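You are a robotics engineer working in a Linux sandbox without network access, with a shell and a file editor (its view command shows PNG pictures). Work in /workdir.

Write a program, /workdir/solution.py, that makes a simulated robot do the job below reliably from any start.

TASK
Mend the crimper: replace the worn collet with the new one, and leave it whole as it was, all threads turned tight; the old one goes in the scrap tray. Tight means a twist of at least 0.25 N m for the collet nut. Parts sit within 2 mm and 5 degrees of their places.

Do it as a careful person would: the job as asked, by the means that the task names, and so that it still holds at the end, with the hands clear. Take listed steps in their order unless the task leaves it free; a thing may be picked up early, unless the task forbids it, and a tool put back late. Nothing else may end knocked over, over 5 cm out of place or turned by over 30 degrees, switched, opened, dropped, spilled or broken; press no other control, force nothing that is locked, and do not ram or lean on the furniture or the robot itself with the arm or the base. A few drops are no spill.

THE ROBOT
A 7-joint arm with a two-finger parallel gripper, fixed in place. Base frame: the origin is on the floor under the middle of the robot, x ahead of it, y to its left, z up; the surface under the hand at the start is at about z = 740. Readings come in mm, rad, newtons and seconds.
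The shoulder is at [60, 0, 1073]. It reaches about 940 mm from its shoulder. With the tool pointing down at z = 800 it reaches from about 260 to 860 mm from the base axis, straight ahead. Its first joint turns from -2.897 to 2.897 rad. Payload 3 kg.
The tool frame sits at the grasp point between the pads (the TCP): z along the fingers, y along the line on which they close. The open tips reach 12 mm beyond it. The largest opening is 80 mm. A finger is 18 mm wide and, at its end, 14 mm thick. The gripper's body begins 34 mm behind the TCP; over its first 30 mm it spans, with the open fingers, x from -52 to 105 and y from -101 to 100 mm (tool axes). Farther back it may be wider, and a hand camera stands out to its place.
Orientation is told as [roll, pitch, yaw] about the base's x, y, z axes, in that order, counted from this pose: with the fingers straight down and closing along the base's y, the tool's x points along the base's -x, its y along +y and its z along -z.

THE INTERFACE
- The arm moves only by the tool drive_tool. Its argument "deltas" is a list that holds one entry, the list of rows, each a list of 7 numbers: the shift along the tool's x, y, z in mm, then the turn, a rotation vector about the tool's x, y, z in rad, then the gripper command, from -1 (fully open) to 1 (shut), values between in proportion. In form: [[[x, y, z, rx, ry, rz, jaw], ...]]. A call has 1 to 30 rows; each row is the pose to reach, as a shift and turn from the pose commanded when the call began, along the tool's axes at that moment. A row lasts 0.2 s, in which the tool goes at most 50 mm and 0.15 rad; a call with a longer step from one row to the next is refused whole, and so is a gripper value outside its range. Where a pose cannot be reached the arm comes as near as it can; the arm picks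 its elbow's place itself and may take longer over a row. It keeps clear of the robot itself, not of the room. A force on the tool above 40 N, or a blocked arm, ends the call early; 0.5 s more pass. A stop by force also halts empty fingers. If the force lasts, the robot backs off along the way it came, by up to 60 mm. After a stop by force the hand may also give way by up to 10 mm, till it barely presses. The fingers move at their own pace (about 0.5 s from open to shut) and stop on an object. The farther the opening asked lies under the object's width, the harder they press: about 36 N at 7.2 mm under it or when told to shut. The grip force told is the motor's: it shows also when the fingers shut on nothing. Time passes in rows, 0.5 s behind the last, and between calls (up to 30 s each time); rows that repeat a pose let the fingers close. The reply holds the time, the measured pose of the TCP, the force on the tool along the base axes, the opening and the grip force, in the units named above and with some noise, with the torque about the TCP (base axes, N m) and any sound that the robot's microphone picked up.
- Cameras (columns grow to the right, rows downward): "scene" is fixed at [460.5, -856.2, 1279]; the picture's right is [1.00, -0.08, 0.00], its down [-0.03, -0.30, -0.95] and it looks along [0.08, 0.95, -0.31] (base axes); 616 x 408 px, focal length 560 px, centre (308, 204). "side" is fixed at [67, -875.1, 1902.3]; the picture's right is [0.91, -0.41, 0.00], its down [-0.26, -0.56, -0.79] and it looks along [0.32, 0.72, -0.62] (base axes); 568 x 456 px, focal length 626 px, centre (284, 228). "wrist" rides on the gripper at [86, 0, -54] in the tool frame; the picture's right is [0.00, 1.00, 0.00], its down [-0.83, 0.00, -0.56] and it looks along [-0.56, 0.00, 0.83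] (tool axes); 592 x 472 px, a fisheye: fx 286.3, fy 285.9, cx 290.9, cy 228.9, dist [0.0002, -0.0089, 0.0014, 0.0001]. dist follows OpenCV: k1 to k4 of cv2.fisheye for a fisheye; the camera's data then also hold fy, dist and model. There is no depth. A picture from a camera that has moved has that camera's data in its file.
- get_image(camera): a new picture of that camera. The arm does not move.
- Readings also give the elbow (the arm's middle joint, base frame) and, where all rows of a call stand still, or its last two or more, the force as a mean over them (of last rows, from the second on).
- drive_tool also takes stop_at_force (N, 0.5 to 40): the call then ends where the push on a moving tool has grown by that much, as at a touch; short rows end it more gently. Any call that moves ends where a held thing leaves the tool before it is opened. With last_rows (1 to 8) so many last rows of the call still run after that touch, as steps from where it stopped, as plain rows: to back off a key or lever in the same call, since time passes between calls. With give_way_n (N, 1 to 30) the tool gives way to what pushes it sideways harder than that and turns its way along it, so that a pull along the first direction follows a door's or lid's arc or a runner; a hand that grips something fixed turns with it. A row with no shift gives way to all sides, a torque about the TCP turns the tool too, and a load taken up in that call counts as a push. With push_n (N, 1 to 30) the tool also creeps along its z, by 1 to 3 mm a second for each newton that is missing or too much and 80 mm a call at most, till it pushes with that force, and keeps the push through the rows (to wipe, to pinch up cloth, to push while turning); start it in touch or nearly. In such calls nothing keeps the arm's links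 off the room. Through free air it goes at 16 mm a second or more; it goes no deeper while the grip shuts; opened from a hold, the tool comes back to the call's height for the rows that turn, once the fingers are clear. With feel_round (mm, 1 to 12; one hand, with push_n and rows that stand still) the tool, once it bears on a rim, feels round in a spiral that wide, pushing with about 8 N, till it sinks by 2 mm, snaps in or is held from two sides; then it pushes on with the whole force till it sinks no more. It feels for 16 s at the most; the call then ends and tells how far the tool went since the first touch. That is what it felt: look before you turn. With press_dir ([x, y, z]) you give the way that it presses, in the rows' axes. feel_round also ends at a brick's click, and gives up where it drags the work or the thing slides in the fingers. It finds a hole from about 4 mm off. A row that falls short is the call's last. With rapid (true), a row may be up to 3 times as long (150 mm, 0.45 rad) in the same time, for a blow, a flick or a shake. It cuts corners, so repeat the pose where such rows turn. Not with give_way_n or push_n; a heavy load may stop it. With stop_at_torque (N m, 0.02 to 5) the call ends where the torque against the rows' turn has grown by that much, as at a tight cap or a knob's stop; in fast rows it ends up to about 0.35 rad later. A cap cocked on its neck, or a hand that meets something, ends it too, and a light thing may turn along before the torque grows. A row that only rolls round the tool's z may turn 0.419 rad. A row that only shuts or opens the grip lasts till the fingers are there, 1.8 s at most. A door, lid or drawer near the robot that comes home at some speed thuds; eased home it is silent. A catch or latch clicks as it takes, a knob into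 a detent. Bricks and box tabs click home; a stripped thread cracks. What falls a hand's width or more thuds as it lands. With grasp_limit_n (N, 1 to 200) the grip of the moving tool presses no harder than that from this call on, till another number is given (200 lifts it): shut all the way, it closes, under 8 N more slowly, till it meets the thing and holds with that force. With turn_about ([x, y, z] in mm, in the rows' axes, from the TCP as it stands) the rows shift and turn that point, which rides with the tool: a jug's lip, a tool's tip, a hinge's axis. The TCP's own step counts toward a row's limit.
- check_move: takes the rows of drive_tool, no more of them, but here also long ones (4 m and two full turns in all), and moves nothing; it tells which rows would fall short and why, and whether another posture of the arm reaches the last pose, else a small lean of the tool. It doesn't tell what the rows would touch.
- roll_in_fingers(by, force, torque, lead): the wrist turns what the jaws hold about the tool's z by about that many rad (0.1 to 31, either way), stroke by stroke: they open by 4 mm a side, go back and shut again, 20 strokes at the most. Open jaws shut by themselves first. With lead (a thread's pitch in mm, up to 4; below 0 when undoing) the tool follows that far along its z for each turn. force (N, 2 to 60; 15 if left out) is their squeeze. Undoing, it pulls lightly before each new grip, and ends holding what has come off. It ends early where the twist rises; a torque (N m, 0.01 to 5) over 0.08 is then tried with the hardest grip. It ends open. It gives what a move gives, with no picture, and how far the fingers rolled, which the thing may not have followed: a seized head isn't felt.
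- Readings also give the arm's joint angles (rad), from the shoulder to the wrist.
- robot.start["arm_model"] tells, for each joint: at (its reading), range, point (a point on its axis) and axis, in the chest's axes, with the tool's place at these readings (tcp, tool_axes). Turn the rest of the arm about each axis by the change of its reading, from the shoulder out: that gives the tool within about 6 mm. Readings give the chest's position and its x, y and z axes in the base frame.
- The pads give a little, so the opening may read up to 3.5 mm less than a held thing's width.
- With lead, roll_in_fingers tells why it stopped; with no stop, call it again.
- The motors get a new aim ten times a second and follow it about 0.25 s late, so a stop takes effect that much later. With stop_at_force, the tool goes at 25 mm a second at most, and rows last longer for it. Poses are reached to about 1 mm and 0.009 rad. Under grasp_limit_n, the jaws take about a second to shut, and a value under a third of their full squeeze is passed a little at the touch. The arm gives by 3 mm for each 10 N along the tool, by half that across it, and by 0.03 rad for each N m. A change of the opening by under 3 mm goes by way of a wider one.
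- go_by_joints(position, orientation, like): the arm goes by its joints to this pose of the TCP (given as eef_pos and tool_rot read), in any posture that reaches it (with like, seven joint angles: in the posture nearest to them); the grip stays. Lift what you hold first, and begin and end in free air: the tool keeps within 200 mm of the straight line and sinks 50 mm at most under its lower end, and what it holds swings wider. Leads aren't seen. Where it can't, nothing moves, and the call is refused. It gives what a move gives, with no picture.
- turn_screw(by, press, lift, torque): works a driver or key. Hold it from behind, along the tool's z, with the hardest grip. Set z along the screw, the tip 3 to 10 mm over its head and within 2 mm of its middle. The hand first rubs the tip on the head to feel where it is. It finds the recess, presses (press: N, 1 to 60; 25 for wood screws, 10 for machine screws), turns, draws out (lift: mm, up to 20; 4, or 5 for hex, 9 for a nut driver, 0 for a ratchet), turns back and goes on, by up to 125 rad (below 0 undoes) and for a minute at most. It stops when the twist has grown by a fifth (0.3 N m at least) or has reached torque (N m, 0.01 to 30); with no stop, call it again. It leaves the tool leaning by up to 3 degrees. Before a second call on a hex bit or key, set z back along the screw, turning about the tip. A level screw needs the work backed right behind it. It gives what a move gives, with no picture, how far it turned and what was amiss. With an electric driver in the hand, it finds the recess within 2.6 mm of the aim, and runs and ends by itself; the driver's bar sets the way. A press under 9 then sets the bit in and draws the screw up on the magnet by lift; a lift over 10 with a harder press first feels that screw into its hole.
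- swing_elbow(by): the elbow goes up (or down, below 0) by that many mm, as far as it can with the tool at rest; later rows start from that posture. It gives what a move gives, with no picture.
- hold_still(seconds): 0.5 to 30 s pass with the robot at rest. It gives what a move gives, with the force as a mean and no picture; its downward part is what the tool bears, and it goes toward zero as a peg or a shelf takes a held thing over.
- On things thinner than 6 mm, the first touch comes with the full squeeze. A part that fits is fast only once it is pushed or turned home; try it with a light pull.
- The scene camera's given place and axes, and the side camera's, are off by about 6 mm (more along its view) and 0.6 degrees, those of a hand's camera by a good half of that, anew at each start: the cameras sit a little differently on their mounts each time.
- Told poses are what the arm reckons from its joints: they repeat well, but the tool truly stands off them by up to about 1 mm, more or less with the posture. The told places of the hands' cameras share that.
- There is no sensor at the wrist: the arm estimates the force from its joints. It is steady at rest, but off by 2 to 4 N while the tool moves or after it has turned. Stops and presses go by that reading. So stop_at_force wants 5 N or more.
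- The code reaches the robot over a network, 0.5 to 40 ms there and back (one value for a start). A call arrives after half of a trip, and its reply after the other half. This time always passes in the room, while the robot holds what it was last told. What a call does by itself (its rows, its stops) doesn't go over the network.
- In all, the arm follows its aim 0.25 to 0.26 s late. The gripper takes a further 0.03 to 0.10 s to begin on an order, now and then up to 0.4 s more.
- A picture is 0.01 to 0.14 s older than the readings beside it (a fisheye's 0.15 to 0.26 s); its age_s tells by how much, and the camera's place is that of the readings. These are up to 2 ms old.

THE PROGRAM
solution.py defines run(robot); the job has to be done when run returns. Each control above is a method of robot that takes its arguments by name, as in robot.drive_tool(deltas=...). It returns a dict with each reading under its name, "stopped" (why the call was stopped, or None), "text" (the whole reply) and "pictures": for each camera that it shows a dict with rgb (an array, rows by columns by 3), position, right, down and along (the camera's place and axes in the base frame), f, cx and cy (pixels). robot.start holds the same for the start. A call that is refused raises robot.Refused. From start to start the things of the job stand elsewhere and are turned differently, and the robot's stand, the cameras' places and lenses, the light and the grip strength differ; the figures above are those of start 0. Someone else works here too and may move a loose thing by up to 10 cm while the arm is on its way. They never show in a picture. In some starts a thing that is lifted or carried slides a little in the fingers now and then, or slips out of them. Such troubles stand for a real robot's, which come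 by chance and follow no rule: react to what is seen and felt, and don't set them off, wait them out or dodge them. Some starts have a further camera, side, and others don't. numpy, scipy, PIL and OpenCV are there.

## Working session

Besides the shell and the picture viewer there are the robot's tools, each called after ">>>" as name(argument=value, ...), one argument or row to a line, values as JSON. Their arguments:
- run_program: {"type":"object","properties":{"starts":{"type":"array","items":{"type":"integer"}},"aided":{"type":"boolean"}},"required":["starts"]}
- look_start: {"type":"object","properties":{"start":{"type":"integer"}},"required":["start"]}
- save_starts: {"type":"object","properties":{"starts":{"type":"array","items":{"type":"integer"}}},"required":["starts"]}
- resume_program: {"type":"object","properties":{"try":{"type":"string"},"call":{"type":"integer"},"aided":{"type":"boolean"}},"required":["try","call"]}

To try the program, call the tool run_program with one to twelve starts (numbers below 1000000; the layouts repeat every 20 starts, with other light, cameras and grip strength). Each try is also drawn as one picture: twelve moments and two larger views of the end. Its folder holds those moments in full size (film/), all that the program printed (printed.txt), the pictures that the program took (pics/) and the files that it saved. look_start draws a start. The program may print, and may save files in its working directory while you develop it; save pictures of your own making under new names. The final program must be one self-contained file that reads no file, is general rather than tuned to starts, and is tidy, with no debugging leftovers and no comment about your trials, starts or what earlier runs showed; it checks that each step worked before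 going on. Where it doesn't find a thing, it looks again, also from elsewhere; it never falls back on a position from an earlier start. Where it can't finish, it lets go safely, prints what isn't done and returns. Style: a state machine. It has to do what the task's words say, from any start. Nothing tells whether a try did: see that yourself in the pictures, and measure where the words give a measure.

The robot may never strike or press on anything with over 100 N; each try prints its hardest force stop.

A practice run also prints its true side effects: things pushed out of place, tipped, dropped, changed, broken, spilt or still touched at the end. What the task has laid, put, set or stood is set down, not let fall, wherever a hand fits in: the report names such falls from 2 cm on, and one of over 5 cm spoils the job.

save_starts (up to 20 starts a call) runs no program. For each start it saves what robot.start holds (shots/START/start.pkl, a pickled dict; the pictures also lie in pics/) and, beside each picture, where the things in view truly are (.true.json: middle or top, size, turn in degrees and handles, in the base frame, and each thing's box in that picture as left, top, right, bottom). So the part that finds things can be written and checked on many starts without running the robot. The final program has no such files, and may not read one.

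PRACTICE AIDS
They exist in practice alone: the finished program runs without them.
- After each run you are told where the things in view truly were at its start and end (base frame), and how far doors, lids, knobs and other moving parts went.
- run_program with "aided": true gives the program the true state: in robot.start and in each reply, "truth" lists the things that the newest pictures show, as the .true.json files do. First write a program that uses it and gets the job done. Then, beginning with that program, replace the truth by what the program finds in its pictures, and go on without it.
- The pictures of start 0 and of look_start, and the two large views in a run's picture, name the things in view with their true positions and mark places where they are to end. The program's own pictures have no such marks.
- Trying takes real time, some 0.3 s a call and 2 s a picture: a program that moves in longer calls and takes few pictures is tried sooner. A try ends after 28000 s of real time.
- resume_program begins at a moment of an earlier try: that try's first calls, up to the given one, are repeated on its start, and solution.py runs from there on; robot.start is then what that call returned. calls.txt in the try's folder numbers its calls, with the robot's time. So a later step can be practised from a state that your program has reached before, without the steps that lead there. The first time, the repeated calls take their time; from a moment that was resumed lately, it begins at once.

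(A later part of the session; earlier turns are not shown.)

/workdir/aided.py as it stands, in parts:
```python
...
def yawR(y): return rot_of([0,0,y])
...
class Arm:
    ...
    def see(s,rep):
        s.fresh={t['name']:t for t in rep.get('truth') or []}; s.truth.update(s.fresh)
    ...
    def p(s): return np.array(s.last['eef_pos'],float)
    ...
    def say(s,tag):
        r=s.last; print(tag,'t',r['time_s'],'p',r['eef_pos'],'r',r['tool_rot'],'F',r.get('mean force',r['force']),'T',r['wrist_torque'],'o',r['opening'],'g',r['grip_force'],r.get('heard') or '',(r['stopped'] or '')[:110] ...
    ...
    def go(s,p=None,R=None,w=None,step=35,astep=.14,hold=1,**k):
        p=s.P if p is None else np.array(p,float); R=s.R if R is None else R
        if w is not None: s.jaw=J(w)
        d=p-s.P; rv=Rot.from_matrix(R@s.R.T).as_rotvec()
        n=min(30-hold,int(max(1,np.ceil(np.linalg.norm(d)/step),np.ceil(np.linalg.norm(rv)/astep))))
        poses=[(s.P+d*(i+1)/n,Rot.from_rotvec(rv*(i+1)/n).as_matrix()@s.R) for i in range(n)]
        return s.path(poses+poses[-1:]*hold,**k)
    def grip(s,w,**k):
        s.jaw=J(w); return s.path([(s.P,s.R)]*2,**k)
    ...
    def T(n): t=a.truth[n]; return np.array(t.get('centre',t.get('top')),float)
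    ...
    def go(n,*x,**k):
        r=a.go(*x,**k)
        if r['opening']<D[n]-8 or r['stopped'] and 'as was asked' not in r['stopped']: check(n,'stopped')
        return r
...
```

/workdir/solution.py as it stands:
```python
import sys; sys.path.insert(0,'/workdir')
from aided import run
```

```bash
cd /workdir; cat dev/v0.py; cat dev/t1.py; cat lib.py; cat tile.py zt.py
```

```text
import numpy as np, cv2, pickle, glob
from scipy.spatial.transform import Rotation as Rot
from scipy.optimize import least_squares
np.set_printoptions(precision=2,suppress=True,linewidth=200)
R0=np.diag([-1.,1.,-1.]); UP=np.array([0,0,1.])
def rot_of(rpy): return Rot.from_euler('xyz',rpy).as_matrix()@R0
MOUNT=np.array([[0,1,0],[-.8271,0,-.5621],[-.5621,0,.8271]])
class View:
    def __init__(s,f):
        d=pickle.load(open(f[:-4]+'.pkl','rb')); s.f=f; s.pic=p=d['pic']; s.last=d['last']; s.truth={t['name']:t for t in d['truth'] or []}
        s.rgb=cv2.imread(f[:-4]+'.png')[:,:,::-1]
        s.img=cv2.GaussianBlur(np.sqrt(s.rgb.astype(np.float32)+6),(0,0),.7)
        s.M0=np.array([p['right'],p['down'],p['along']]); s.C0=np.array(p['position'])
        s.R=Rot.from_matrix(s.M0.T@MOUNT).as_matrix(); s.P=np.array(s.last['eef_pos']); s.w=s.last['opening']; s.use_eef=False
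        s.mount(np.zeros(6))
    def mount(s,c):
        s.C=(s.P+s.R@[86.4,0,-54] if s.use_eef else s.C0)+s.R@c[:3]; s.M=Rot.from_rotvec(c[3:]/200).as_matrix()@s.M0
    def project(s,X):
        q=(X-s.C)@s.M.T; r=np.hypot(q[...,0],q[...,1])+1e-9; t=np.arctan2(r,q[...,2]); k=s.pic['dist']; t2=t*t
        g=t*(1+t2*(k[0]+t2*(k[1]+t2*(k[2]+t2*k[3]))))/r
        return np.stack([q[...,0]*g*s.pic['f']+s.pic['cx'],q[...,1]*g*s.pic['fy']+s.pic['cy']],-1)
    def back(s,uv,z):
        a=(np.array(uv,float)-[s.pic['cx'],s.pic['cy']])/[s.pic['f'],s.pic['fy']]; td=np.linalg.norm(a,axis=-1,keepdims=True); t=td.copy(); k=s.pic['dist']
        for _ in range(5): t2=t*t; t=td/(1+t2*(k[0]+t2*(k[1]+t2*(k[2]+t2*k[3]))))
        d=np.concatenate([a/td*np.sin(t),np.cos(t)],-1)@s.M
        return s.C+d*((z-s.C[2])/d[...,2:])
    def behind_hand(s,X):
        a=(X-s.P)@s.R; d=(s.C-s.P)@s.R-a; hid=np.zeros(len(X),bool); h=s.w/2
        boxes=[((-52,-110,-120),(24,110,-34))]
        for lo,hi in [((-10,h+.5,-10),(10,h+16,13)),((-13,h+5,-36),(13,h+29,-7))]:
            boxes+=[(lo,hi),((lo[0],-hi[1],lo[2]),(hi[0],-lo[1],hi[2]))]
        for lo,hi in boxes:
            t0=(lo-a)/(d+1e-9); t1=(hi-a)/(d+1e-9); n=np.minimum(t0,t1).max(1); f=np.maximum(t0,t1).min(1); hid|=(n<f)&(f>0)
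        return hid
def inside(prof,r,z):
    c=np.zeros(r.shape,bool)
    for (r0,z0),(r1,z1) in zip(prof,np.roll(prof,-1,0)):
        if z0!=z1: c^=((z0>z)!=(z1>z))&(r<r0+(z-z0)*(r1-r0)/(z1-z0))
    return c
def frame(a):
    x=np.cross(a,[0.3,1,0.1]); x/=np.linalg.norm(x); return np.array([x,np.cross(a,x),a]).T
STEPS=np.geomspace(.7,90,22)
def blocked(prof,pos,axis,X,C):
    d=C-X; d/=np.linalg.norm(d,axis=1,keepdims=True); Q=X[:,None]+d[:,None]*STEPS[:,None]-pos
    z=Q@axis; r=np.sqrt(np.maximum((Q*Q).sum(-1)-z*z,0)); return inside(prof,r+.03,z).any(1)
def outline(prof,pos,axis,C):
    """(segment, fraction, angle, is rim, is silhouette) for the edges facing C"""
    F=frame(axis); c=(C-pos)@F; rc=np.hypot(c[0],c[1]); ac=np.arctan2(c[1],c[0]); out=[]
    e=np.roll(prof,-1,0)-prof; L=np.linalg.norm(e,axis=1); N=np.stack([e[:,1],-e[:,0]],1)/L[:,None]
    for i,(r,z) in enumerate(prof):
        if r>0:
            a=np.linspace(-np.pi,np.pi,int(24+r*2.5),endpoint=False); dr=rc*np.cos(a)-r
            f0=N[i-1,0]*dr+N[i-1,1]*(c[2]-z)>0; f1=N[i,0]*dr+N[i,1]*(c[2]-z)>0
            convex=e[i-1,0]*e[i,1]-e[i-1,1]*e[i,0]>0
            sil=(f0!=f1)&convex; keep=sil|(f0&f1&((e[i,1]==0)|(e[i-1,1]==0)))
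            out+=[(i,0,ac+x,1,k) for x,k in zip(a[keep],sil[keep])]
        if N[i,0]>.3 and L[i]>3:
            cs=(r-N[i,1]/N[i,0]*(c[2]-z))/rc
            if abs(cs)<1:
                n=int(L[i]/1.5); out+=[(i,(j+.5)/n,ac+sg*np.arccos(cs),0,1) for j in range(n) for sg in(-1,1)]
    return np.array(out)
def points(prof,pos,axis,o):
    i=o[:,0].astype(int); e=(np.roll(prof,-1,0)-prof)[i]; rz=prof[i]+e*o[:,1:2]; cs,sn=np.cos(o[:,2]),np.sin(o[:,2]); F=frame(axis)
    X=np.stack([rz[:,0]*cs,rz[:,0]*sn,rz[:,1]],1)@F.T+pos
    e=e/np.linalg.norm(e,axis=1,keepdims=True)
    T=np.where(o[:,3:4]>0,np.stack([-sn,cs,0*cs],1),np.stack([e[:,0]*cs,e[:,0]*sn,e[:,1]],1))@F.T
    return X,T
def seen(v,thing,others):
    o=outline(*thing,v.C); X,T=points(*thing,o); uv=v.project(X)
    ok=~v.behind_hand(X)&(np.hypot(*(uv-[296,236]).T)<300)&(uv>6).all(1)&(uv<[586,466]).all(1)
    for t in others: ok&=~blocked(*t,X,v.C)
    return o[ok]
def search(v,X,T,reach):
    uv=v.project(X); t=v.project(X+T*.1)-uv; t/=np.linalg.norm(t,axis=1,keepdims=True); n=t[:,::-1]*[1,-1]
    s=np.arange(-reach-1,reach+1.01,.5); prof=0
    for k in(-1.2,0,1.2):
        g=(uv[:,None]+t[:,None]*k+n[:,None]*s[:,None]).astype(np.float32); prof=prof+cv2.remap(v.img,g[...,0],g[...,1],cv2.INTER_CUBIC)/3
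    g=np.linalg.norm(prof[:,2:]-prof[:,:-2],axis=2); s=s[1:-1]
    peak=(g[:,1:-1]>=g[:,2:])&(g[:,1:-1]>g[:,:-2]); sc=np.sqrt(g[:,1:-1])*peak*np.exp(-.5*(s[1:-1]/reach*1.3)**2); j=sc.argmax(1)+1; i=np.arange(len(j))
    a,b,c=g[i,j-1],g[i,j],g[i,j+1]; d=s[j]+.25*(a-c)/np.minimum(a-2*b+c,-1e-6)
    w=np.clip((b-.15)/.5,0,1)*(sc.max(1)>0)
    return uv+n*d[:,None],n,w
def draw(v,things,s=3,box=(145,80,435,420)):
    im=cv2.resize((255*(v.rgb[box[1]:box[3],box[0]:box[2],::-1]/255.)**.7).astype(np.uint8),None,fx=s,fy=s,interpolation=cv2.INTER_CUBIC)
    for t in things:
        o=seen(v,t,things)
        for (u,w),k in zip(v.project(points(*t,o)[0]),o[:,4]): cv2.circle(im,(int((u-box[0]+.5)*s),int((w-box[1]+.5)*s)),1,(0,0,255) if k else (0,255,0),-1)
    return im
A=lambda *p:np.array(p,float)
def cup(R,H,c,cb,h,t,Ri): return A((Ri,0),(R-cb,0),(R,cb),(R,H-c),(R-c,H),(h,H),(h,H-t),(Ri,H-t))
def ringp(R,H,c,h,ch): return A((h+ch,0),(R-c,0),(R,c),(R,H-c),(R-c,H),(h+ch,H),(h,H-ch),(h,ch))
def colletp(R,S,r,H,cb,ct,h): return A((h,0),(R-cb,0),(R,cb),(R,S),(r,S),(r,H-ct),(r-ct,H),(h,H))
def bodyp(R,Z,c,rb,zb,cb,rn,zn,rs,zs,h): return A((0,10),(R,10),(R,Z-c),(R-c,Z),(rb,Z),(rb,zb-cb),(rb-cb,zb),(rn,zb),(rn,zn),(rs,zn),(rs,zs),(h,zs),(h,61),(0,61))
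DIM=dict(guard=(cup,[29.5,58,2,.5,9,3,26]),nut=(cup,[21.5,33,1.5,1.5,8,3,16]),ring=(ringp,[15,12,.7,7.8,.5]),collet=(colletp,[10,24,7,38,1,1,4]),body=(bodyp,[55,50,1,25,60,.5,14,67,15.5,75,10.6]))
def prof(n): return DIM[n][0](*DIM[n][1])
from v0 import *
R='../runs/012_start1/'; c=np.array([510,270,0.])
def things(tag):
    T=[(prof('body'),c+[0,0,740],UP)]
    if 'guard' in tag or 'cal' in tag: T.append((prof('guard'),c+[0,0,790],UP))
    if 'nut' in tag: T.append((prof('nut'),c+[0,0,808],UP))
    if 'ring' in tag: T.append((prof('ring'),c+[0,0,825],UP))
    if 'ring' in tag or 'worn' in tag: T.append((prof('collet'),c+[0,0,801],UP))
    return T
if __name__=='__main__':
    ims=[draw(View(R+f),things(f),2.2) for f in ['x_008_near_fingerguard.png','x_016_near_nut.png','x_025_at_thrustring.png','x_039_empty.png','x_033_at_worncollet.png','x_002_cal.png']]
    cv2.imwrite('../pics/t.png',np.vstack([np.hstack(ims[:3]),np.hstack(ims[3:])]))
import numpy as np, pickle, cv2
from scipy.spatial.transform import Rotation as Rot
R0=np.diag([-1.,1.,-1.])
def rot_of(rpy): return Rot.from_euler('xyz',rpy).as_matrix()@R0
class Arm:
    def __init__(s,robot):
        s.r=robot; s.last=robot.start; s.jaw=1-2*min(80,robot.start['opening'])/80; s.n=0
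        if robot.start['grip_force']>3: s.jaw=1
        s.truth={}; s.take(robot.start)
    def take(s,rep,tag=''):
        if 'eef_pos' in rep: s.last=rep
        for t in (rep.get('truth') or []):
            if isinstance(t,dict): s.truth[t['name']]=t
        if tag: print(tag,'t',rep['time_s'],'p',rep['eef_pos'],'r',rep['tool_rot'],'F',rep['force'],'T',rep['wrist_torque'],'o',rep['opening'],'g',rep['grip_force'],'stop',rep['stopped'],'pics',list(rep.get('pictures',{})))
        return rep
    @property
    def p(s): return np.array(s.last['eef_pos'],float)
    @property
    def R(s): return rot_of(s.last['tool_rot'])
    def go(s,p=None,rpy=None,jaw=None,step=40,astep=.13,hold=1,**k):
        p=s.p if p is None else np.array(p,float); R=s.R if rpy is None else rot_of(rpy)
        if jaw is not None: s.jaw=jaw
        d=s.R.T@(p-s.p); w=Rot.from_matrix(s.R.T@R).as_rotvec()
        n=int(max(1,np.ceil(np.linalg.norm(d)/step),np.ceil(np.linalg.norm(w)/astep)))
        n=min(n,30-hold)
        rows=[[*(d*(i+1)/n),*(w*(i+1)/n),s.jaw] for i in range(n)]
        rows+=[rows[-1]]*hold
        return s.take(s.r.drive_tool(deltas=[[list(map(float,r)) for r in rows]],**k),'go')
    def grip(s,jaw,n=4,**k):
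        s.jaw=jaw
        return s.take(s.r.drive_tool(deltas=[[[0,0,0,0,0,0,float(jaw)]]*n],**k),'grip')
    def shot(s,name,cam='wrist'):
        rep=s.r.get_image(camera=cam); s.take(rep)
        pic=rep['pictures'][cam]
        pickle.dump({k:v for k,v in rep.items()},open(f'{name}.pkl','wb'))
        cv2.imwrite(f'x_{name}.png',pic['rgb'][:,:,::-1])
        return pic
def J(w): return 1-2*w/80
import sys,cv2,numpy as np
# tile.py out cols scale files...
out,cols,s=sys.argv[1],int(sys.argv[2]),float(sys.argv[3]); ims=[]
for f in sys.argv[4:]:
    im=cv2.imread(f); im=cv2.resize(im,None,fx=s,fy=s,interpolation=cv2.INTER_CUBIC if s>1 else cv2.INTER_AREA)
    cv2.putText(im,f.split('/')[-1],(5,20),0,0.6,(0,255,255),2); ims.append(im)
H=max(i.shape[0] for i in ims);W=max(i.shape[1] for i in ims)
ims=[np.pad(i,((0,H-i.shape[0]),(0,W-i.shape[1]),(0,0))) for i in ims]
while len(ims)%cols: ims.append(ims[0]*0)
cv2.imwrite(out,np.vstack([np.hstack(ims[i:i+cols]) for i in range(0,len(ims),cols)]))
import sys,cv2,numpy as np
# zt.py cols scale x0 y0 x1 y1 files...
cols,s=int(sys.argv[1]),float(sys.argv[2]); x0,y0,x1,y1=map(int,sys.argv[3:7]); ims=[]
for f in sys.argv[7:]:
    im=cv2.imread(f)[y0:y1,x0:x1]; im=(255*(im/255.)**.7).astype(np.uint8); im=cv2.resize(im,None,fx=s,fy=s,interpolation=cv2.INTER_CUBIC)
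    cv2.putText(im,f.split('/')[-1],(5,20),0,0.6,(0,255,255),2); ims.append(im)
while len(ims)%cols: ims.append(ims[0]*0)
cv2.imwrite('pics/t.png',np.vstack([np.hstack(ims[i:i+cols]) for i in range(0,len(ims),cols)]))
```

```bash
cd /workdir; ls runs/012_start1 | grep png | tr '\n' ' '; echo; ls runs/012_start0 | grep png | tr '\n' ' '; echo; cat shots/0/pics/*wrist.true.json | head -c 3500
```

```text
film.png x_001_top.png x_002_cal.png x_003_cal.png x_004_cal.png x_005_cal.png x_006_cal.png x_007_hover_fingerguard.png x_008_near_fingerguard.png x_009_at_fingerguard.png x_010_gripped_fingerguard.png x_011_lifted_fingerguard.png x_012_over_fingerguard.png x_013_down_fingerguard.png x_014_left_fingerguard.png x_015_hover_nut.png x_016_near_nut.png x_017_off_colletnut.png x_018_lifted_colletnut.png x_019_over_colletnut.png x_020_down_colletnut.png x_021_left_colletnut.png x_022_ring.png x_023_hover_thrustring.png x_024_near_thrustring.png x_025_at_thrustring.png x_026_gripped_thrustring.png x_027_lifted_thrustring.png x_028_over_thrustring.png x_029_down_thrustring.png x_030_left_thrustring.png x_031_hover_worncollet.png x_032_near_worncollet.png x_033_at_worncollet.png x_034_gripped_worncollet.png x_035_lifted_worncollet.png x_036_over_worncollet.png x_037_down_worncollet.png x_038_left_worncollet.png x_039_empty.png x_040_hover_newcollet.png x_041_near_newcollet.png x_042_at_newcollet.png x_043_gripped_newcollet.png x_044_lifted_newcollet.png x_045_over_newcollet.png x_046_down_newcollet.png x_047_left_newcollet.png x_048_hover_thrustring.png x_049_near_thrustring.png x_050_at_thrustring.png x_051_gripped_thrustring.png x_052_lifted_thrustring.png x_053_over_thrustring.png x_054_down_thrustring.png x_055_left_thrustring.png x_056_hover_colletnut.png x_057_near_colletnut.png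 x_058_at_colletnut.png x_059_gripped_colletnut.png x_060_lifted_colletnut.png x_061_over_colletnut.png x_062_down_colletnut.png x_063_tight.png x_064_tight2.png x_065_left_colletnut.png x_066_hover_fingerguard.png x_067_near_fingerguard.png x_068_at_fingerguard.png x_069_gripped_fingerguard.png x_070_lifted_fingerguard.png x_071_over_fingerguard.png x_072_down_fingerguard.png x_073_left_fingerguard.png x_074_end.png 
film.png x_001_top.png x_002_cal.png x_003_cal.png x_004_cal.png x_005_cal.png x_006_cal.png x_007_hover_fingerguard.png x_008_near_fingerguard.png x_009_at_fingerguard.png x_010_gripped_fingerguard.png x_011_lifted_fingerguard.png x_012_over_fingerguard.png x_013_down_fingerguard.png x_014_left_fingerguard.png x_015_hover_nut.png x_016_near_nut.png x_017_off_colletnut.png x_018_lifted_colletnut.png x_019_stopped_colletnut.png x_020_lost.png x_021_losts.png 
{"time_s": 0.0, "things": [{"name": "new collet", "centre": [517.0, 241.0, 759.0], "size": [20.0, 20.0, 38.0], "yaw": 42.0, "tilt": 0, "foot_top_z": [740.0, 778.0], "box": [181, 202, 201, 228]}, {"name": "collet nut", "centre": [610.0, 320.0, 824.0], "size": [43.0, 43.0, 33.0], "yaw": -90.0, "tilt": 0, "foot_top_z": [808.0, 841.0], "box": [240, 310, 253, 316]}, {"name": "finger guard", "centre": [610.0, 320.0, 819.0], "size": [59.0, 59.0, 58.0], "yaw": -90.0, "tilt": 0, "foot_top_z": [790.0, 848.0], "box": [222, 267, 272, 327]}, {"name": "scrap", "top": [643.0, 145.0, 744.0], "size": [84.0, 104.0], "yaw": 95.0}, {"name": "scrap tray", "centre": [643.0, 145.0, 755.0], "size": [90.0, 110.0, 30.0], "yaw": 95.0, "tilt": 0, "foot_top_z": [740.0, 770.0], "box": [119, 246, 189, 308]}]}
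```

View /workdir/pics/t.png

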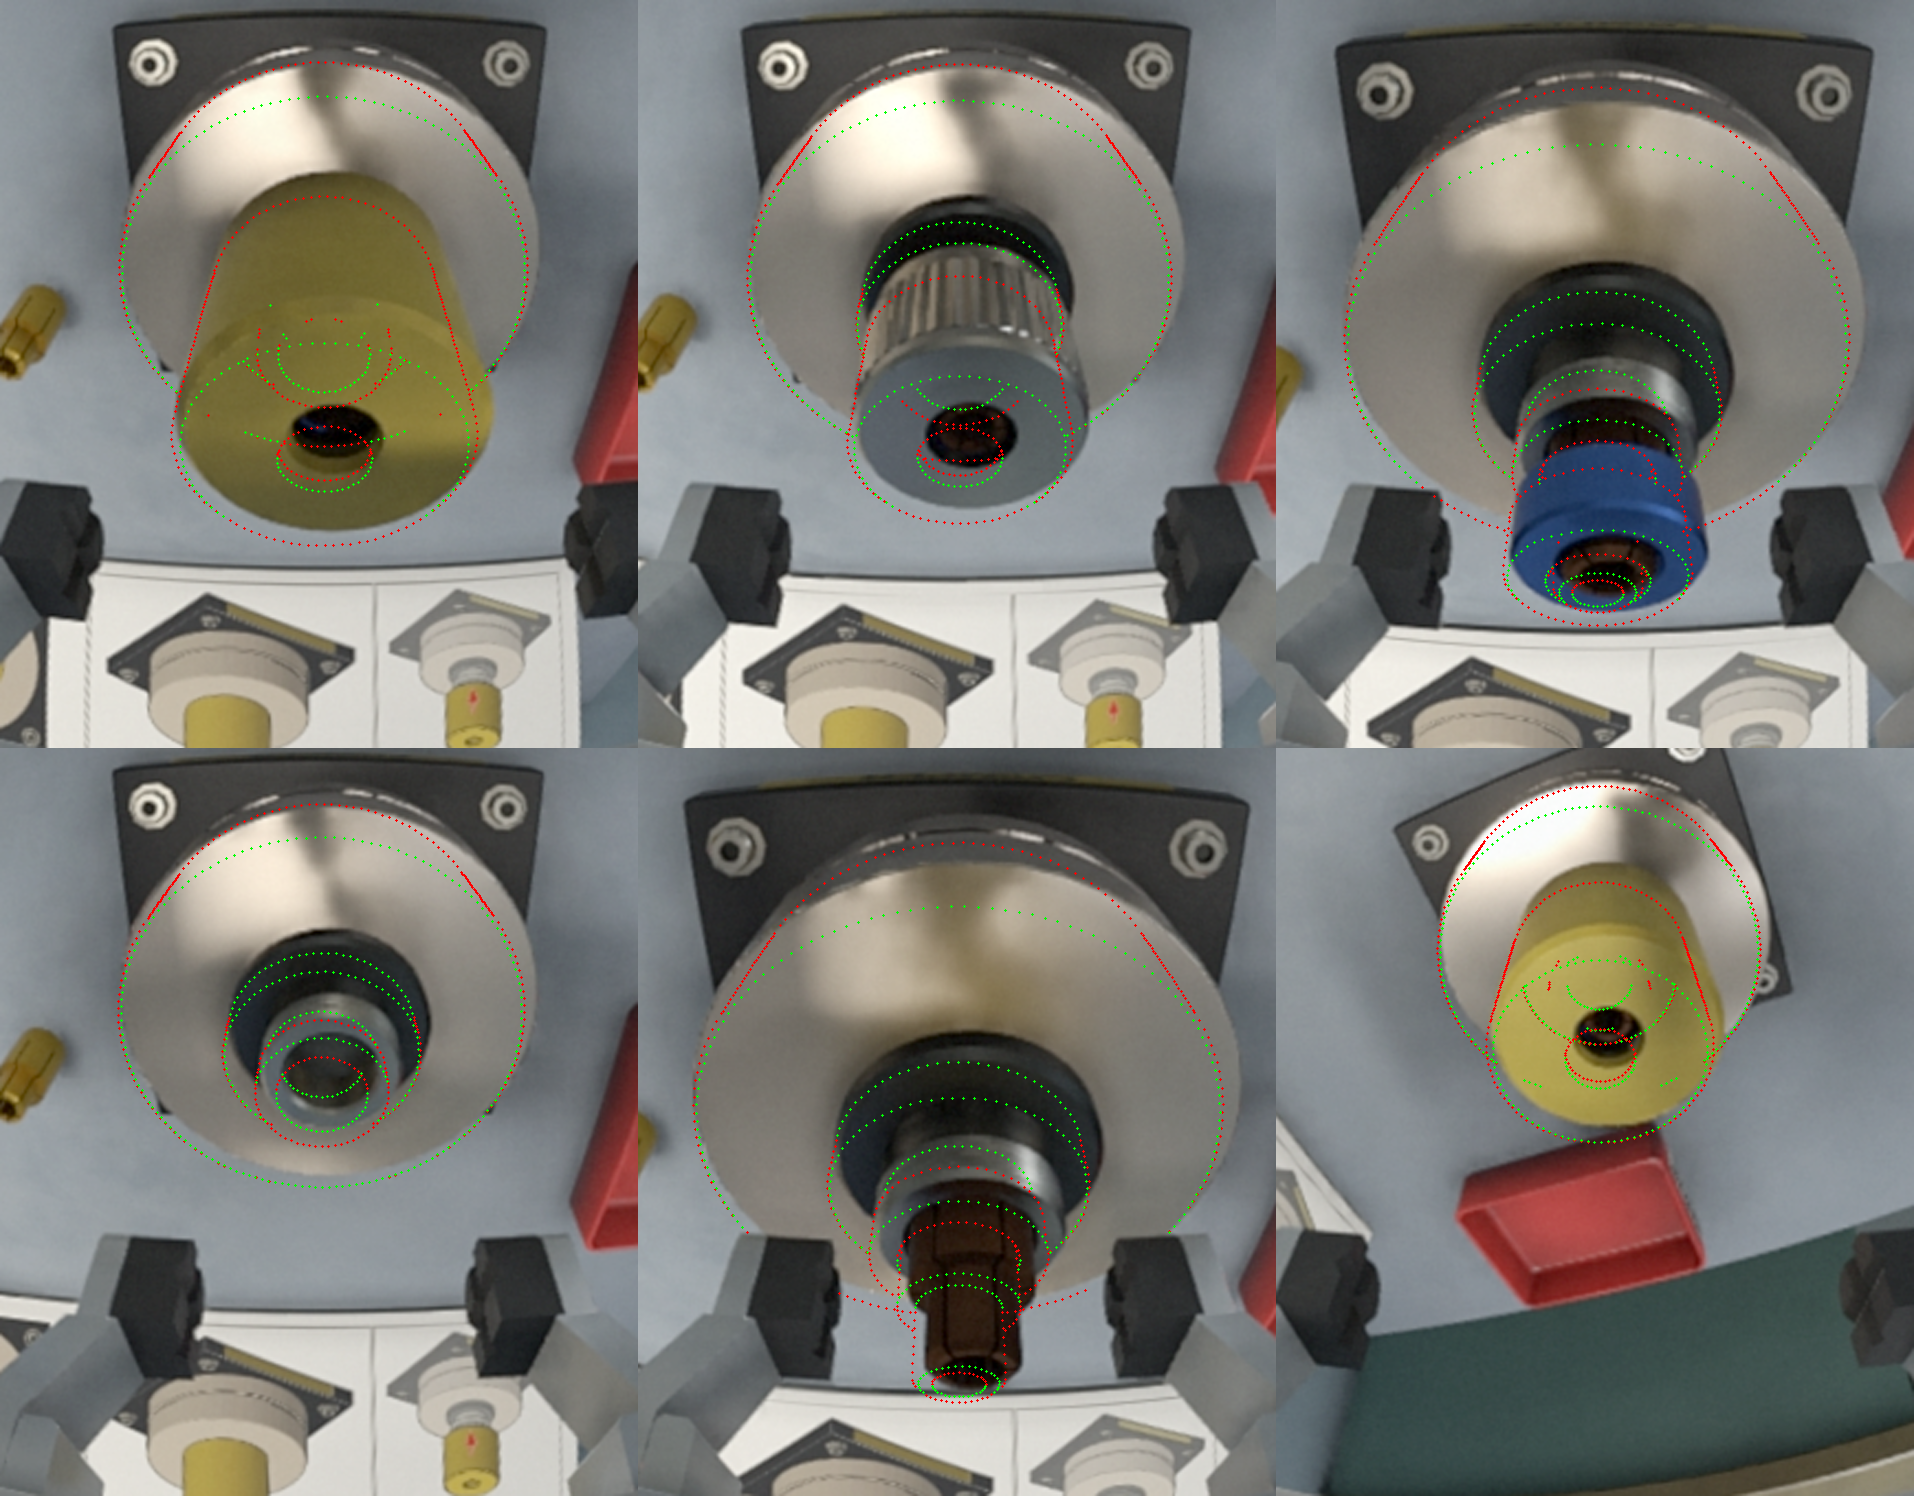

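View /workdir/start0/pics/000_side.png

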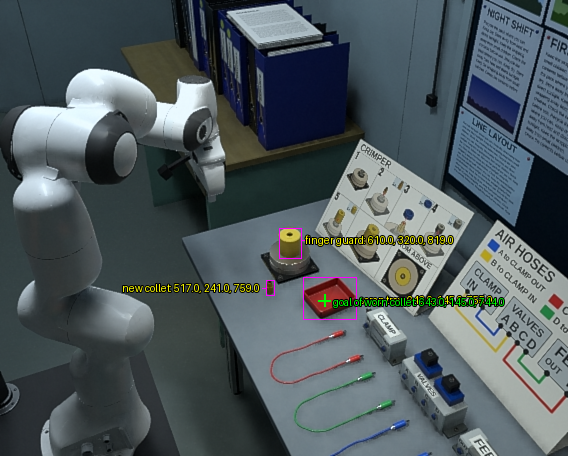

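```bash
cd /workdir; cat > exp1.py <<'E'
from aided import *
def run(robot):
    a=Arm(robot); Z=yawR(0)
    c=np.array(a.truth['finger guard']['centre'][:2],float)
    def nut():
        a.see(robot.get_image(camera='wrist')); t=a.fresh.get('collet nut'); return t and (t['centre'],t['yaw'],t['tilt'])
    a.go([*c,900],Z,w=80); a.go([*c,832]); a.grip(0,grasp_limit_n=30); a.go([*c,897],step=10); a.go([c[0]-150,c[1]+130,897]); a.go([c[0]-150,c[1]+130,776],stop_at_force=8); a.grip(80); a.go([*a.P[:2],900])
    z=829
    a.go([*c,900],w=62); a.go([*c,z],step=15); a.say('at'); a.grip(0,grasp_limit_n=34); a.say('grip'); print(nut())
    def turn(y,hold=3):
        a.go([*c,z+y*1.5/6.283],yawR(y),hold=hold); r=a.last
        print('cmd %.3f meas %.3f Tz %.3f F'%(y,r['tool_rot'][2],r['wrist_torque'][2]),r.get('mean force'),'z',r['eef_pos'][2],nut(),r.get('heard') or '')
    print('loosen')
    for y in [.01,.02,.03,.04,.06,.08,.1,.15,.2,.3,.4,.6,.8]: turn(y)
    print('tighten')
    for y in [.7,.6,.5,.4,.3,.25,.2,.15,.1,.05,0,-.05,-.1,-.15,-.2,-.25,-.3,-.35,-.4,-.5,-.6,-.7,-.8,-1.,-1.2]: turn(y)
    a.grip(60); a.say('open'); print(nut())
E
echo "import sys; sys.path.insert(0,'/workdir')
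from exp1 import run" > solution.py
```

```text
(no output)
```

>>> run_program(
  starts=[1],
  aided=true,
)

```text
start 1: the program ran to its end; ended at 79 s after 90 calls; force stops 0; side effects: none; picture: runs/013_start1/film.png
truly, at the start (base frame, mm): new collet middle [549.0, 162.0, 759.0], turned -130.0 degrees; collet nut middle [510.0, 270.0, 824.0], turned -90.0 degrees; finger guard middle [510.0, 270.0, 819.0], turned -90.0 degrees; worn collet middle [510.0, 270.0, 820.0], turned -90.0 degrees; scrap top [580.0, 425.0, 744.0], turned -90.0 degrees
truly, at the end (base frame, mm): new collet middle [549.0, 162.0, 759.0], turned -130.0 degrees; collet nut middle [510.0, 270.0, 824.0], turned -107.0 degrees; finger guard middle [361.0, 400.0, 769.0], turned -90.0 degrees; worn collet middle [510.0, 270.0, 820.0], turned -90.0 degrees; scrap top [580.0, 425.0, 744.0], turned -90.0 degrees; scrap tray middle [580.0, 425.0, 755.0], turned -90.0 degrees; leaflet middle [806.0, 194.0, 873.0], turned -90.0 degrees; red plug middle [509.0, -18.0, 746.0], turned -90.0 degrees; red air hose middle [393.0, -60.0, 743.0]; red plug middle [509.0, -102.0, 746.0], turned -90.0 degrees; green plug middle [509.0, -158.0, 746.0], turned -90.0 degrees
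.0], -50.0, 0) 
cmd 0.600 meas 0.599 Tz -0.120 F [1.12, -0.62, 0.24] z 829.2 ([510.0, 270.0, 825.0], -56.0, 0) 
cmd 0.500 meas 0.503 Tz -0.020 F [-0.1, -0.74, 0.61] z 829.2 ([510.0, 270.0, 825.0], -61.0, 0) 
cmd 0.400 meas 0.401 Tz 0.100 F [-0.26, -0.36, 1.52] z 829.1 ([510.0, 270.0, 824.0], -67.0, 0) 
cmd 0.300 meas 0.300 Tz -0.140 F [-0.58, -1.26, 0.9] z 829.0 ([510.0, 270.0, 824.0], -73.0, 0) 
cmd 0.250 meas 0.249 Tz 0.070 F [-1.07, -1.65, 2.44] z 828.9 ([510.0, 270.0, 824.0], -76.0, 0) 
cmd 0.200 meas 0.199 Tz 0.040 F [-0.64, -1.16, 3.17] z 828.9 ([510.0, 270.0, 824.0], -79.0, 0) 
cmd 0.150 meas 0.152 Tz -0.020 F [-0.05, -2.09, 2.84] z 828.8 ([510.0, 270.0, 824.0], -81.0, 0) 
cmd 0.100 meas 0.098 Tz -0.010 F [0.36, -1.67, 2.52] z 828.8 ([510.0, 270.0, 824.0], -84.0, 0) 
cmd 0.050 meas 0.054 Tz -0.340 F [0.19, -1.14, 1.8] z 828.7 ([510.0, 270.0, 824.0], -87.0, 0) 
cmd 0.000 meas 0.000 Tz -0.040 F [-0.37, 0.24, 1.59] z 828.7 ([510.0, 270.0, 824.0], -90.0, 0) 
cmd -0.050 meas -0.050 Tz -0.050 F [-0.56, -0.59, 0.67] z 828.7 ([510.0, 270.0, 824.0], -93.0, 0) 
cmd -0.100 meas -0.096 Tz -0.210 F [0.65, -0.38, 0.38] z 828.6 ([510.0, 270.0, 824.0], -95.0, 0) 
cmd -0.150 meas -0.145 Tz 0.120 F [0.07, 0.24, 0.25] z 828.6 ([510.0, 270.0, 824.0], -98.0, 0) 
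cmd -0.200 meas -0.190 Tz 0.440 F [-0.07, -0.45, 0.33] z 828.6 ([510.0, 270.0, 824.0], -100.0, 0) 
cmd -0.250 meas -0.241 Tz 0.310 F [0.31, 0.04, 0.8] z 828.6 ([510.0, 270.0, 824.0], -102.0, 0) 
cmd -0.300 meas -0.288 Tz 0.610 F [0.56, 0.41, -0.44] z 828.7 ([510.0, 270.0, 824.0], -102.0, 0) 
cmd -0.350 meas -0.344 Tz 0.440 F [-0.93, 0.51, 1.2] z 828.7 ([510.0, 270.0, 824.0], -102.0, 0) 
cmd -0.400 meas -0.400 Tz 0.220 F [-3.28, 1.2, 1.64] z 828.5 ([510.0, 270.0, 824.0], -102.0, 0) 
cmd -0.500 meas -0.487 Tz 0.770 F [-3.04, -2.76, 1.84] z 828.6 ([510.0, 270.0, 824.0], -105.0, 0) 
cmd -0.600 meas -0.586 Tz 0.670 F [-1.32, -1.42, 1.83] z 828.7 ([510.0, 270.0, 824.0], -106.0, 0) 
cmd -0.700 meas -0.689 Tz 0.290 F [-2.69, -0.37, 1.83] z 828.8 ([510.0, 270.0, 824.0], -107.0, 0) 
cmd -0.800 meas -0.796 Tz 0.370 F [-1.91, 0.73, 1.65] z 828.8 ([510.0, 270.0, 824.0], -107.0, 0) 
cmd -1.000 meas -0.981 Tz 0.710 F [-1.12, -0.35, 0.59] z 829.1 ([510.0, 270.0, 824.0], -107.0, 0) 
cmd -1.200 meas -1.190 Tz 0.420 F [-2.8, 0.05, 1.45] z 829.0 ([510.0, 270.0, 824.0], -107.0, 0) 
open t 79.2 p [510.2, 269.3, 829.0] r [0.0, 0.001, -1.192] F [-0.25, 3.22, 1.17] T [-0.7, -0.03, 0.33] o 59.6 g 0.1  
([510.0, 270.0, 824.0], -107.0, 0)
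```

```bash
cd /workdir; head -20 runs/013_start1/printed.txt; python3 - <<'E'
import pickle
d=pickle.load(open('runs/012_start1/x_063_tight.pkl','rb')); print(d['last']['text'])
E
```

```text
   t 8.4 p [509.6, 269.6, 896.6] r [-0.002, 0.0, 0.0] F [-2.4, 0.4, -1.1] T [0.09, -0.32, -0.11] o 58.3 g 26.5 pop 
at t 22.2 p [510.7, 269.6, 828.4] r [-0.002, 0.0, 0.0] F [-1.2, -0.2, 1.9] T [-0.08, -0.08, -0.07] o 61.8 g 0.1  
grip t 23.7 p [510.7, 269.9, 828.4] r [-0.002, -0.002, 0.0] F [-1.12, -0.02, 1.64] T [-0.09, -0.61, -0.06] o 42.8 g 34.4  
([510.0, 270.0, 824.0], -90.0, 0)
loosen
cmd 0.010 meas 0.009 Tz 0.030 F [-1.65, 0.1, 1.09] z 828.4 ([510.0, 270.0, 824.0], -90.0, 0) 
cmd 0.020 meas 0.018 Tz -0.180 F [-1.21, -0.26, 1.25] z 828.4 ([510.0, 270.0, 824.0], -89.0, 0) 
cmd 0.030 meas 0.026 Tz 0.380 F [-0.94, 0.34, 1.11] z 828.4 ([510.0, 270.0, 824.0], -89.0, 0) 
cmd 0.040 meas 0.038 Tz 0.140 F [-0.54, 0.33, 1.49] z 828.3 ([510.0, 270.0, 824.0], -88.0, 0) 
cmd 0.060 meas 0.057 Tz 0.210 F [-1.72, -0.24, 1.59] z 828.3 ([510.0, 270.0, 824.0], -87.0, 0) 
cmd 0.080 meas 0.079 Tz 0.100 F [-2.82, -0.68, 1.62] z 828.3 ([510.0, 270.0, 824.0], -86.0, 0) 
cmd 0.100 meas 0.098 Tz 0.210 F [-1.8, -0.27, 1.47] z 828.5 ([510.0, 270.0, 824.0], -85.0, 0) 
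cmd 0.150 meas 0.145 Tz 0.010 F [-1.17, -0.09, 0.34] z 828.7 ([510.0, 270.0, 824.0], -82.0, 0) 
cmd 0.200 meas 0.201 Tz 0.020 F [-0.11, -2.28, 0.46] z 828.7 ([510.0, 270.0, 824.0], -79.0, 0) 
cmd 0.300 meas 0.302 Tz -0.030 F [-0.6, -0.51, 0.19] z 828.8 ([510.0, 270.0, 824.0], -73.0, 0) 
cmd 0.400 meas 0.403 Tz 0.080 F [-0.25, -1.31, 0.41] z 828.8 ([510.0, 270.0, 825.0], -67.0, 0) 
cmd 0.600 meas 0.600 Tz -0.030 F [0.51, -1.79, 1.07] z 829.0 ([510.0, 270.0, 825.0], -56.0, 0) 
cmd 0.800 meas 0.796 Tz 0.010 F [-0.21, -1.53, 0.7] z 829.1 ([510.0, 270.0, 825.0], -45.0, 0) 
tighten
cmd 0.700 meas 0.700 Tz -0.020 F [1.23, -1.02, 1.33] z 829.2 ([510.0, 270.0, 825.0], -50.0, 0) 
time_s: 228.3
eef_pos: [510.5, 269.5, 834.1]
tool_rot: [0.0, -0.002, -0.218]
force: [-2.1, 1.6, -1.8]
wrist_torque: [-0.26, -0.1, 0.49]
opening: 42.2
grip_force: 24.2
joint angles: [0.827, 0.36, -0.269, 2.307, 0.195, 0.494, 0.62]
elbow: [202.3, 122.0, 1340.9]
joints allow a turn about the tool's z of: [2.094, -5.061]
chest position: [0.2, 0.0, 1073.0]
chest axes: [[1.0, 0.0, 0.0], [0.0, 1.0, 0.0], [0.0, 0.0, 1.0]]
stopped in row 9: the torque grew by the amount asked; the commanded pose is now the measured one
```

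```bash
cd /workdir; cat > exp2.py <<'E'
from aided import *
def run(robot):
    a=Arm(robot); Z=yawR(0)
    c=np.array(a.truth['finger guard']['centre'][:2],float)
    def nut():
        a.see(robot.get_image(camera='wrist')); t=a.fresh.get('collet nut'); return t and (t['centre'],t['yaw'],t['tilt'])
    def say(tag):
        r=a.last; print(tag,'p',np.round(a.p-[*c,829],1),'yaw %.2f'%r['tool_rot'][2],'Tz',r['wrist_torque'][2],'F',r.get('mean force'),'o',r['opening'],nut(),r.get('heard') or '')
    a.go([*c,900],Z,w=80); a.go([*c,832]); a.grip(0,grasp_limit_n=30); a.go([*c,897],step=10); a.go([c[0]-150,c[1]+130,897]); a.go([c[0]-150,c[1]+130,776],stop_at_force=8); a.grip(80); a.go([*a.P[:2],900])
    z=829
    a.go([*c,900],w=62); a.go([*c,z],step=15)
    def off(z,i0):
        for i in range(14):
            a.go([*c,z],w=58,hold=0); a.go(None,yawR(-1.3),astep=.4); a.grip(0,grasp_limit_n=34)
            a.go([*c,z+.62],yawR(1.3),astep=.3,hold=0); z+=.62
            if i>=i0:
                z0=a.p[2]; a.go([*c,z+3.5],step=1.2,hold=2)
                if a.p[2]>z0+2: say('off after %d'%(i+1)); return
                a.go([*c,z])
            a.grip(58)
    off(z,6)
    for d,tilt in [((0,0),0),((1,0),0),((0,1.5),0),((-2,0),0),((0,0),.04),((0,0),.08)]:
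        print('--- offset',d,tilt); T=Rot.from_rotvec([tilt,0,0]).as_matrix()
        q=c+d+np.array([0,-21*tilt])
        a.go([*c,845],yawR(1.3),step=5); a.go([*q,845],T@yawR(1.3)); a.go([*q,828],step=4,stop_at_force=6); say('touch')
        z=a.p[2]-2; a.go([*q,z],hold=3); say('press')
        for y in (.65,0,-.65,-1.3): a.go(None,T@yawR(y),hold=3); say(' turn')
        z0=a.p[2]; a.go([*q,z0+3.5],step=1.2,hold=2); say('pull')
        if a.p[2]<z0+2:
            a.go([*q,z0]); a.go([*q,z0+.7],T@yawR(1.6),astep=.14); a.go([*q,z0+4.5],step=1.2,hold=2); say('back')
            if a.p[2]<z0+3: a.go([*q,z0+.7]); a.grip(58); a.go(None,yawR(1.3)); off(z0+.7,0)
    a.go([*c,845],yawR(1.3),step=5);a.go([*c,828],step=4,stop_at_force=6); say('touch')
    z=a.p[2]-2; a.go([*c,z],hold=3)
    for i in range(7):
        z-=.62; a.go([*c,z],yawR(-1.3),astep=.3,hold=3); say('stroke'); a.grip(58); a.go(None,yawR(1.3),astep=.4); a.grip(0,grasp_limit_n=34)
    a.grip(58); a.go(None,Z); say('before roll')
    for i in range(2):
        a.last=robot.roll_in_fingers(by=8,force=15,torque=.35,lead=1.5); print(a.last['text']); say('rolled')
E
echo "import sys; sys.path.insert(0,'/workdir')
from exp2 import run" > solution.py
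```

```text
(no output)
```

>>> run_program(
  starts=[1],
  aided=true,
)

```text
start 1: the program ran to its end; ended at 356 s after 226 calls; force stops 0; side effects: none; picture: runs/014_start1/film.png
truly, at the start (base frame, mm): new collet middle [549.0, 162.0, 759.0], turned -130.0 degrees; collet nut middle [510.0, 270.0, 824.0], turned -90.0 degrees; finger guard middle [510.0, 270.0, 819.0], turned -90.0 degrees; worn collet middle [510.0, 270.0, 820.0], turned -90.0 degrees; scrap top [580.0, 425.0, 744.0], turned -90.0 degrees
truly, at the end (base frame, mm): new collet middle [549.0, 162.0, 759.0], turned -130.0 degrees; collet nut middle [510.0, 270.0, 824.0], turned -141.0 degrees; finger guard middle [361.0, 401.0, 769.0], turned -90.0 degrees; worn collet middle [510.0, 270.0, 820.0], turned -90.0 degrees; scrap top [580.0, 425.0, 744.0], turned -90.0 degrees; scrap tray middle [580.0, 425.0, 755.0], turned -90.0 degrees; leaflet middle [806.0, 194.0, 873.0], turned -90.0 degrees; red plug middle [509.0, -18.0, 746.0], turned -90.0 degrees; red air hose middle [393.0, -60.0, 743.0]; red plug middle [509.0, -102.0, 746.0], turned -90.0 degrees; green plug middle [509.0, -158.0, 746.0], turned -90.0 degrees
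 F [-4.07, 7.45, -0.17] o 42.7 ([510.0, 270.0, 829.0], 63.0, 0) 
 turn p [ 0.1 -0.9  7.9] yaw -1.30 Tz 0.48 F [-5.24, 8.28, 0.17] o 42.2 ([510.0, 270.0, 829.0], 26.0, 0) 
pull p [ 0.  -0.9  7.9] yaw -1.30 Tz 0.6 F [-1.8, 10.16, -9.31] o 42.2 ([510.0, 270.0, 829.0], 26.0, 0) 
back p [ 0.2 -1.5 12.3] yaw 1.60 Tz -0.18 F [-0.27, 0.37, -2.14] o 42.2 ([510.0, 269.0, 834.0], -166.0, 1) 
touch p [0.2 0.8 9.1] yaw 1.30 Tz 0.01 F None o 42.1 ([510.0, 271.0, 831.0], 176.0, 4) 
stroke p [ 0.  -0.3  8. ] yaw -1.30 Tz 0.49 F [-5.96, 3.58, 5.86] o 42.0 ([510.0, 270.0, 830.0], 27.0, 0) 
stroke p [ 0.2 -0.9  5.9] yaw -1.31 Tz 0.26 F [-2.49, 2.28, 2.45] o 42.8 ([510.0, 270.0, 829.0], -123.0, 0) 
stroke p [ 0.1 -0.6  5.7] yaw -1.31 Tz 0.33 F [-0.63, -1.07, 1.11] o 42.6 ([510.0, 270.0, 828.0], 88.0, 0) 
stroke p [ 0.2 -1.3  4.8] yaw -1.31 Tz 0.36 F [-1.24, 0.94, 2.55] o 42.2 ([510.0, 270.0, 828.0], -62.0, 0) 
stroke p [ 0.  -0.9  4.3] yaw -1.31 Tz 0.45 F [-3.67, 1.56, 0.08] o 42.8 ([510.0, 270.0, 827.0], 148.0, 0) 
stroke p [ 0.2 -0.8  3.2] yaw -1.31 Tz 0.38 F [-1.21, -0.6, 2.78] o 42.5 ([510.0, 270.0, 826.0], -1.0, 0) 
stroke p [ 0.  -0.6  3.1] yaw -1.30 Tz 0.33 F [-1.51, 0.95, 1.51] o 42.4 ([510.0, 270.0, 826.0], -150.0, 0) 
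before roll p [0.4 0.3 3. ] yaw -0.00 Tz 0.18 F None o 57.8 ([510.0, 270.0, 826.0], -151.0, 0) 
time_s: 341.9
eef_pos: [510.0, 269.9, 830.4]
tool_rot: [0.0, 0.012, 0.894]
force: [-0.1, 1.0, 0.9]
mean force: [-0.1, 1.08, 0.93]
wrist_torque: [-0.22, -0.12, -0.08]
opening: 65.2
grip_force: 0.1
joint angles: [0.595, 0.358, -0.051, 2.302, 0.028, 0.494, -0.372]
elbow: [218.0, 102.0, 1340.1]
chest position: [0.2, 0.0, 1073.0]
chest axes: [[1.0, 0.0, 0.0], [0.0, 1.0, 0.0], [0.0, 0.0, 1.0]]
fingers rolled: 6.091
strokes: 5
stopped: the twist at the wrist rose to the torque asked for
rolled p [ 0.  -0.1  1.4] yaw 0.89 Tz -0.08 F [-0.1, 1.08, 0.93] o 65.2 ([510.0, 270.0, 824.0], -140.0, 0) 
time_s: 356.0
eef_pos: [509.9, 269.7, 830.3]
tool_rot: [0.0, 0.009, 0.735]
force: [0.9, 1.3, 0.5]
mean force: [1.05, 1.2, 0.52]
wrist_torque: [-0.3, -0.11, 0.0]
opening: 63.8
grip_force: 0.0
joint angles: [0.614, 0.358, -0.07, 2.304, 0.049, 0.49, -0.229]
elbow: [217.1, 102.9, 1340.1]
chest position: [0.2, 0.0, 1073.0]
chest axes: [[1.0, 0.0, 0.0], [0.0, 1.0, 0.0], [0.0, 0.0, 1.0]]
fingers rolled: 0.035
strokes: 2
stopped: the twist at the wrist rose to the torque asked for
rolled p [-0.1 -0.3  1.3] yaw 0.73 Tz 0.0 F [1.05, 1.2, 0.52] o 63.8 ([510.0, 270.0, 824.0], -141.0, 0)
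```

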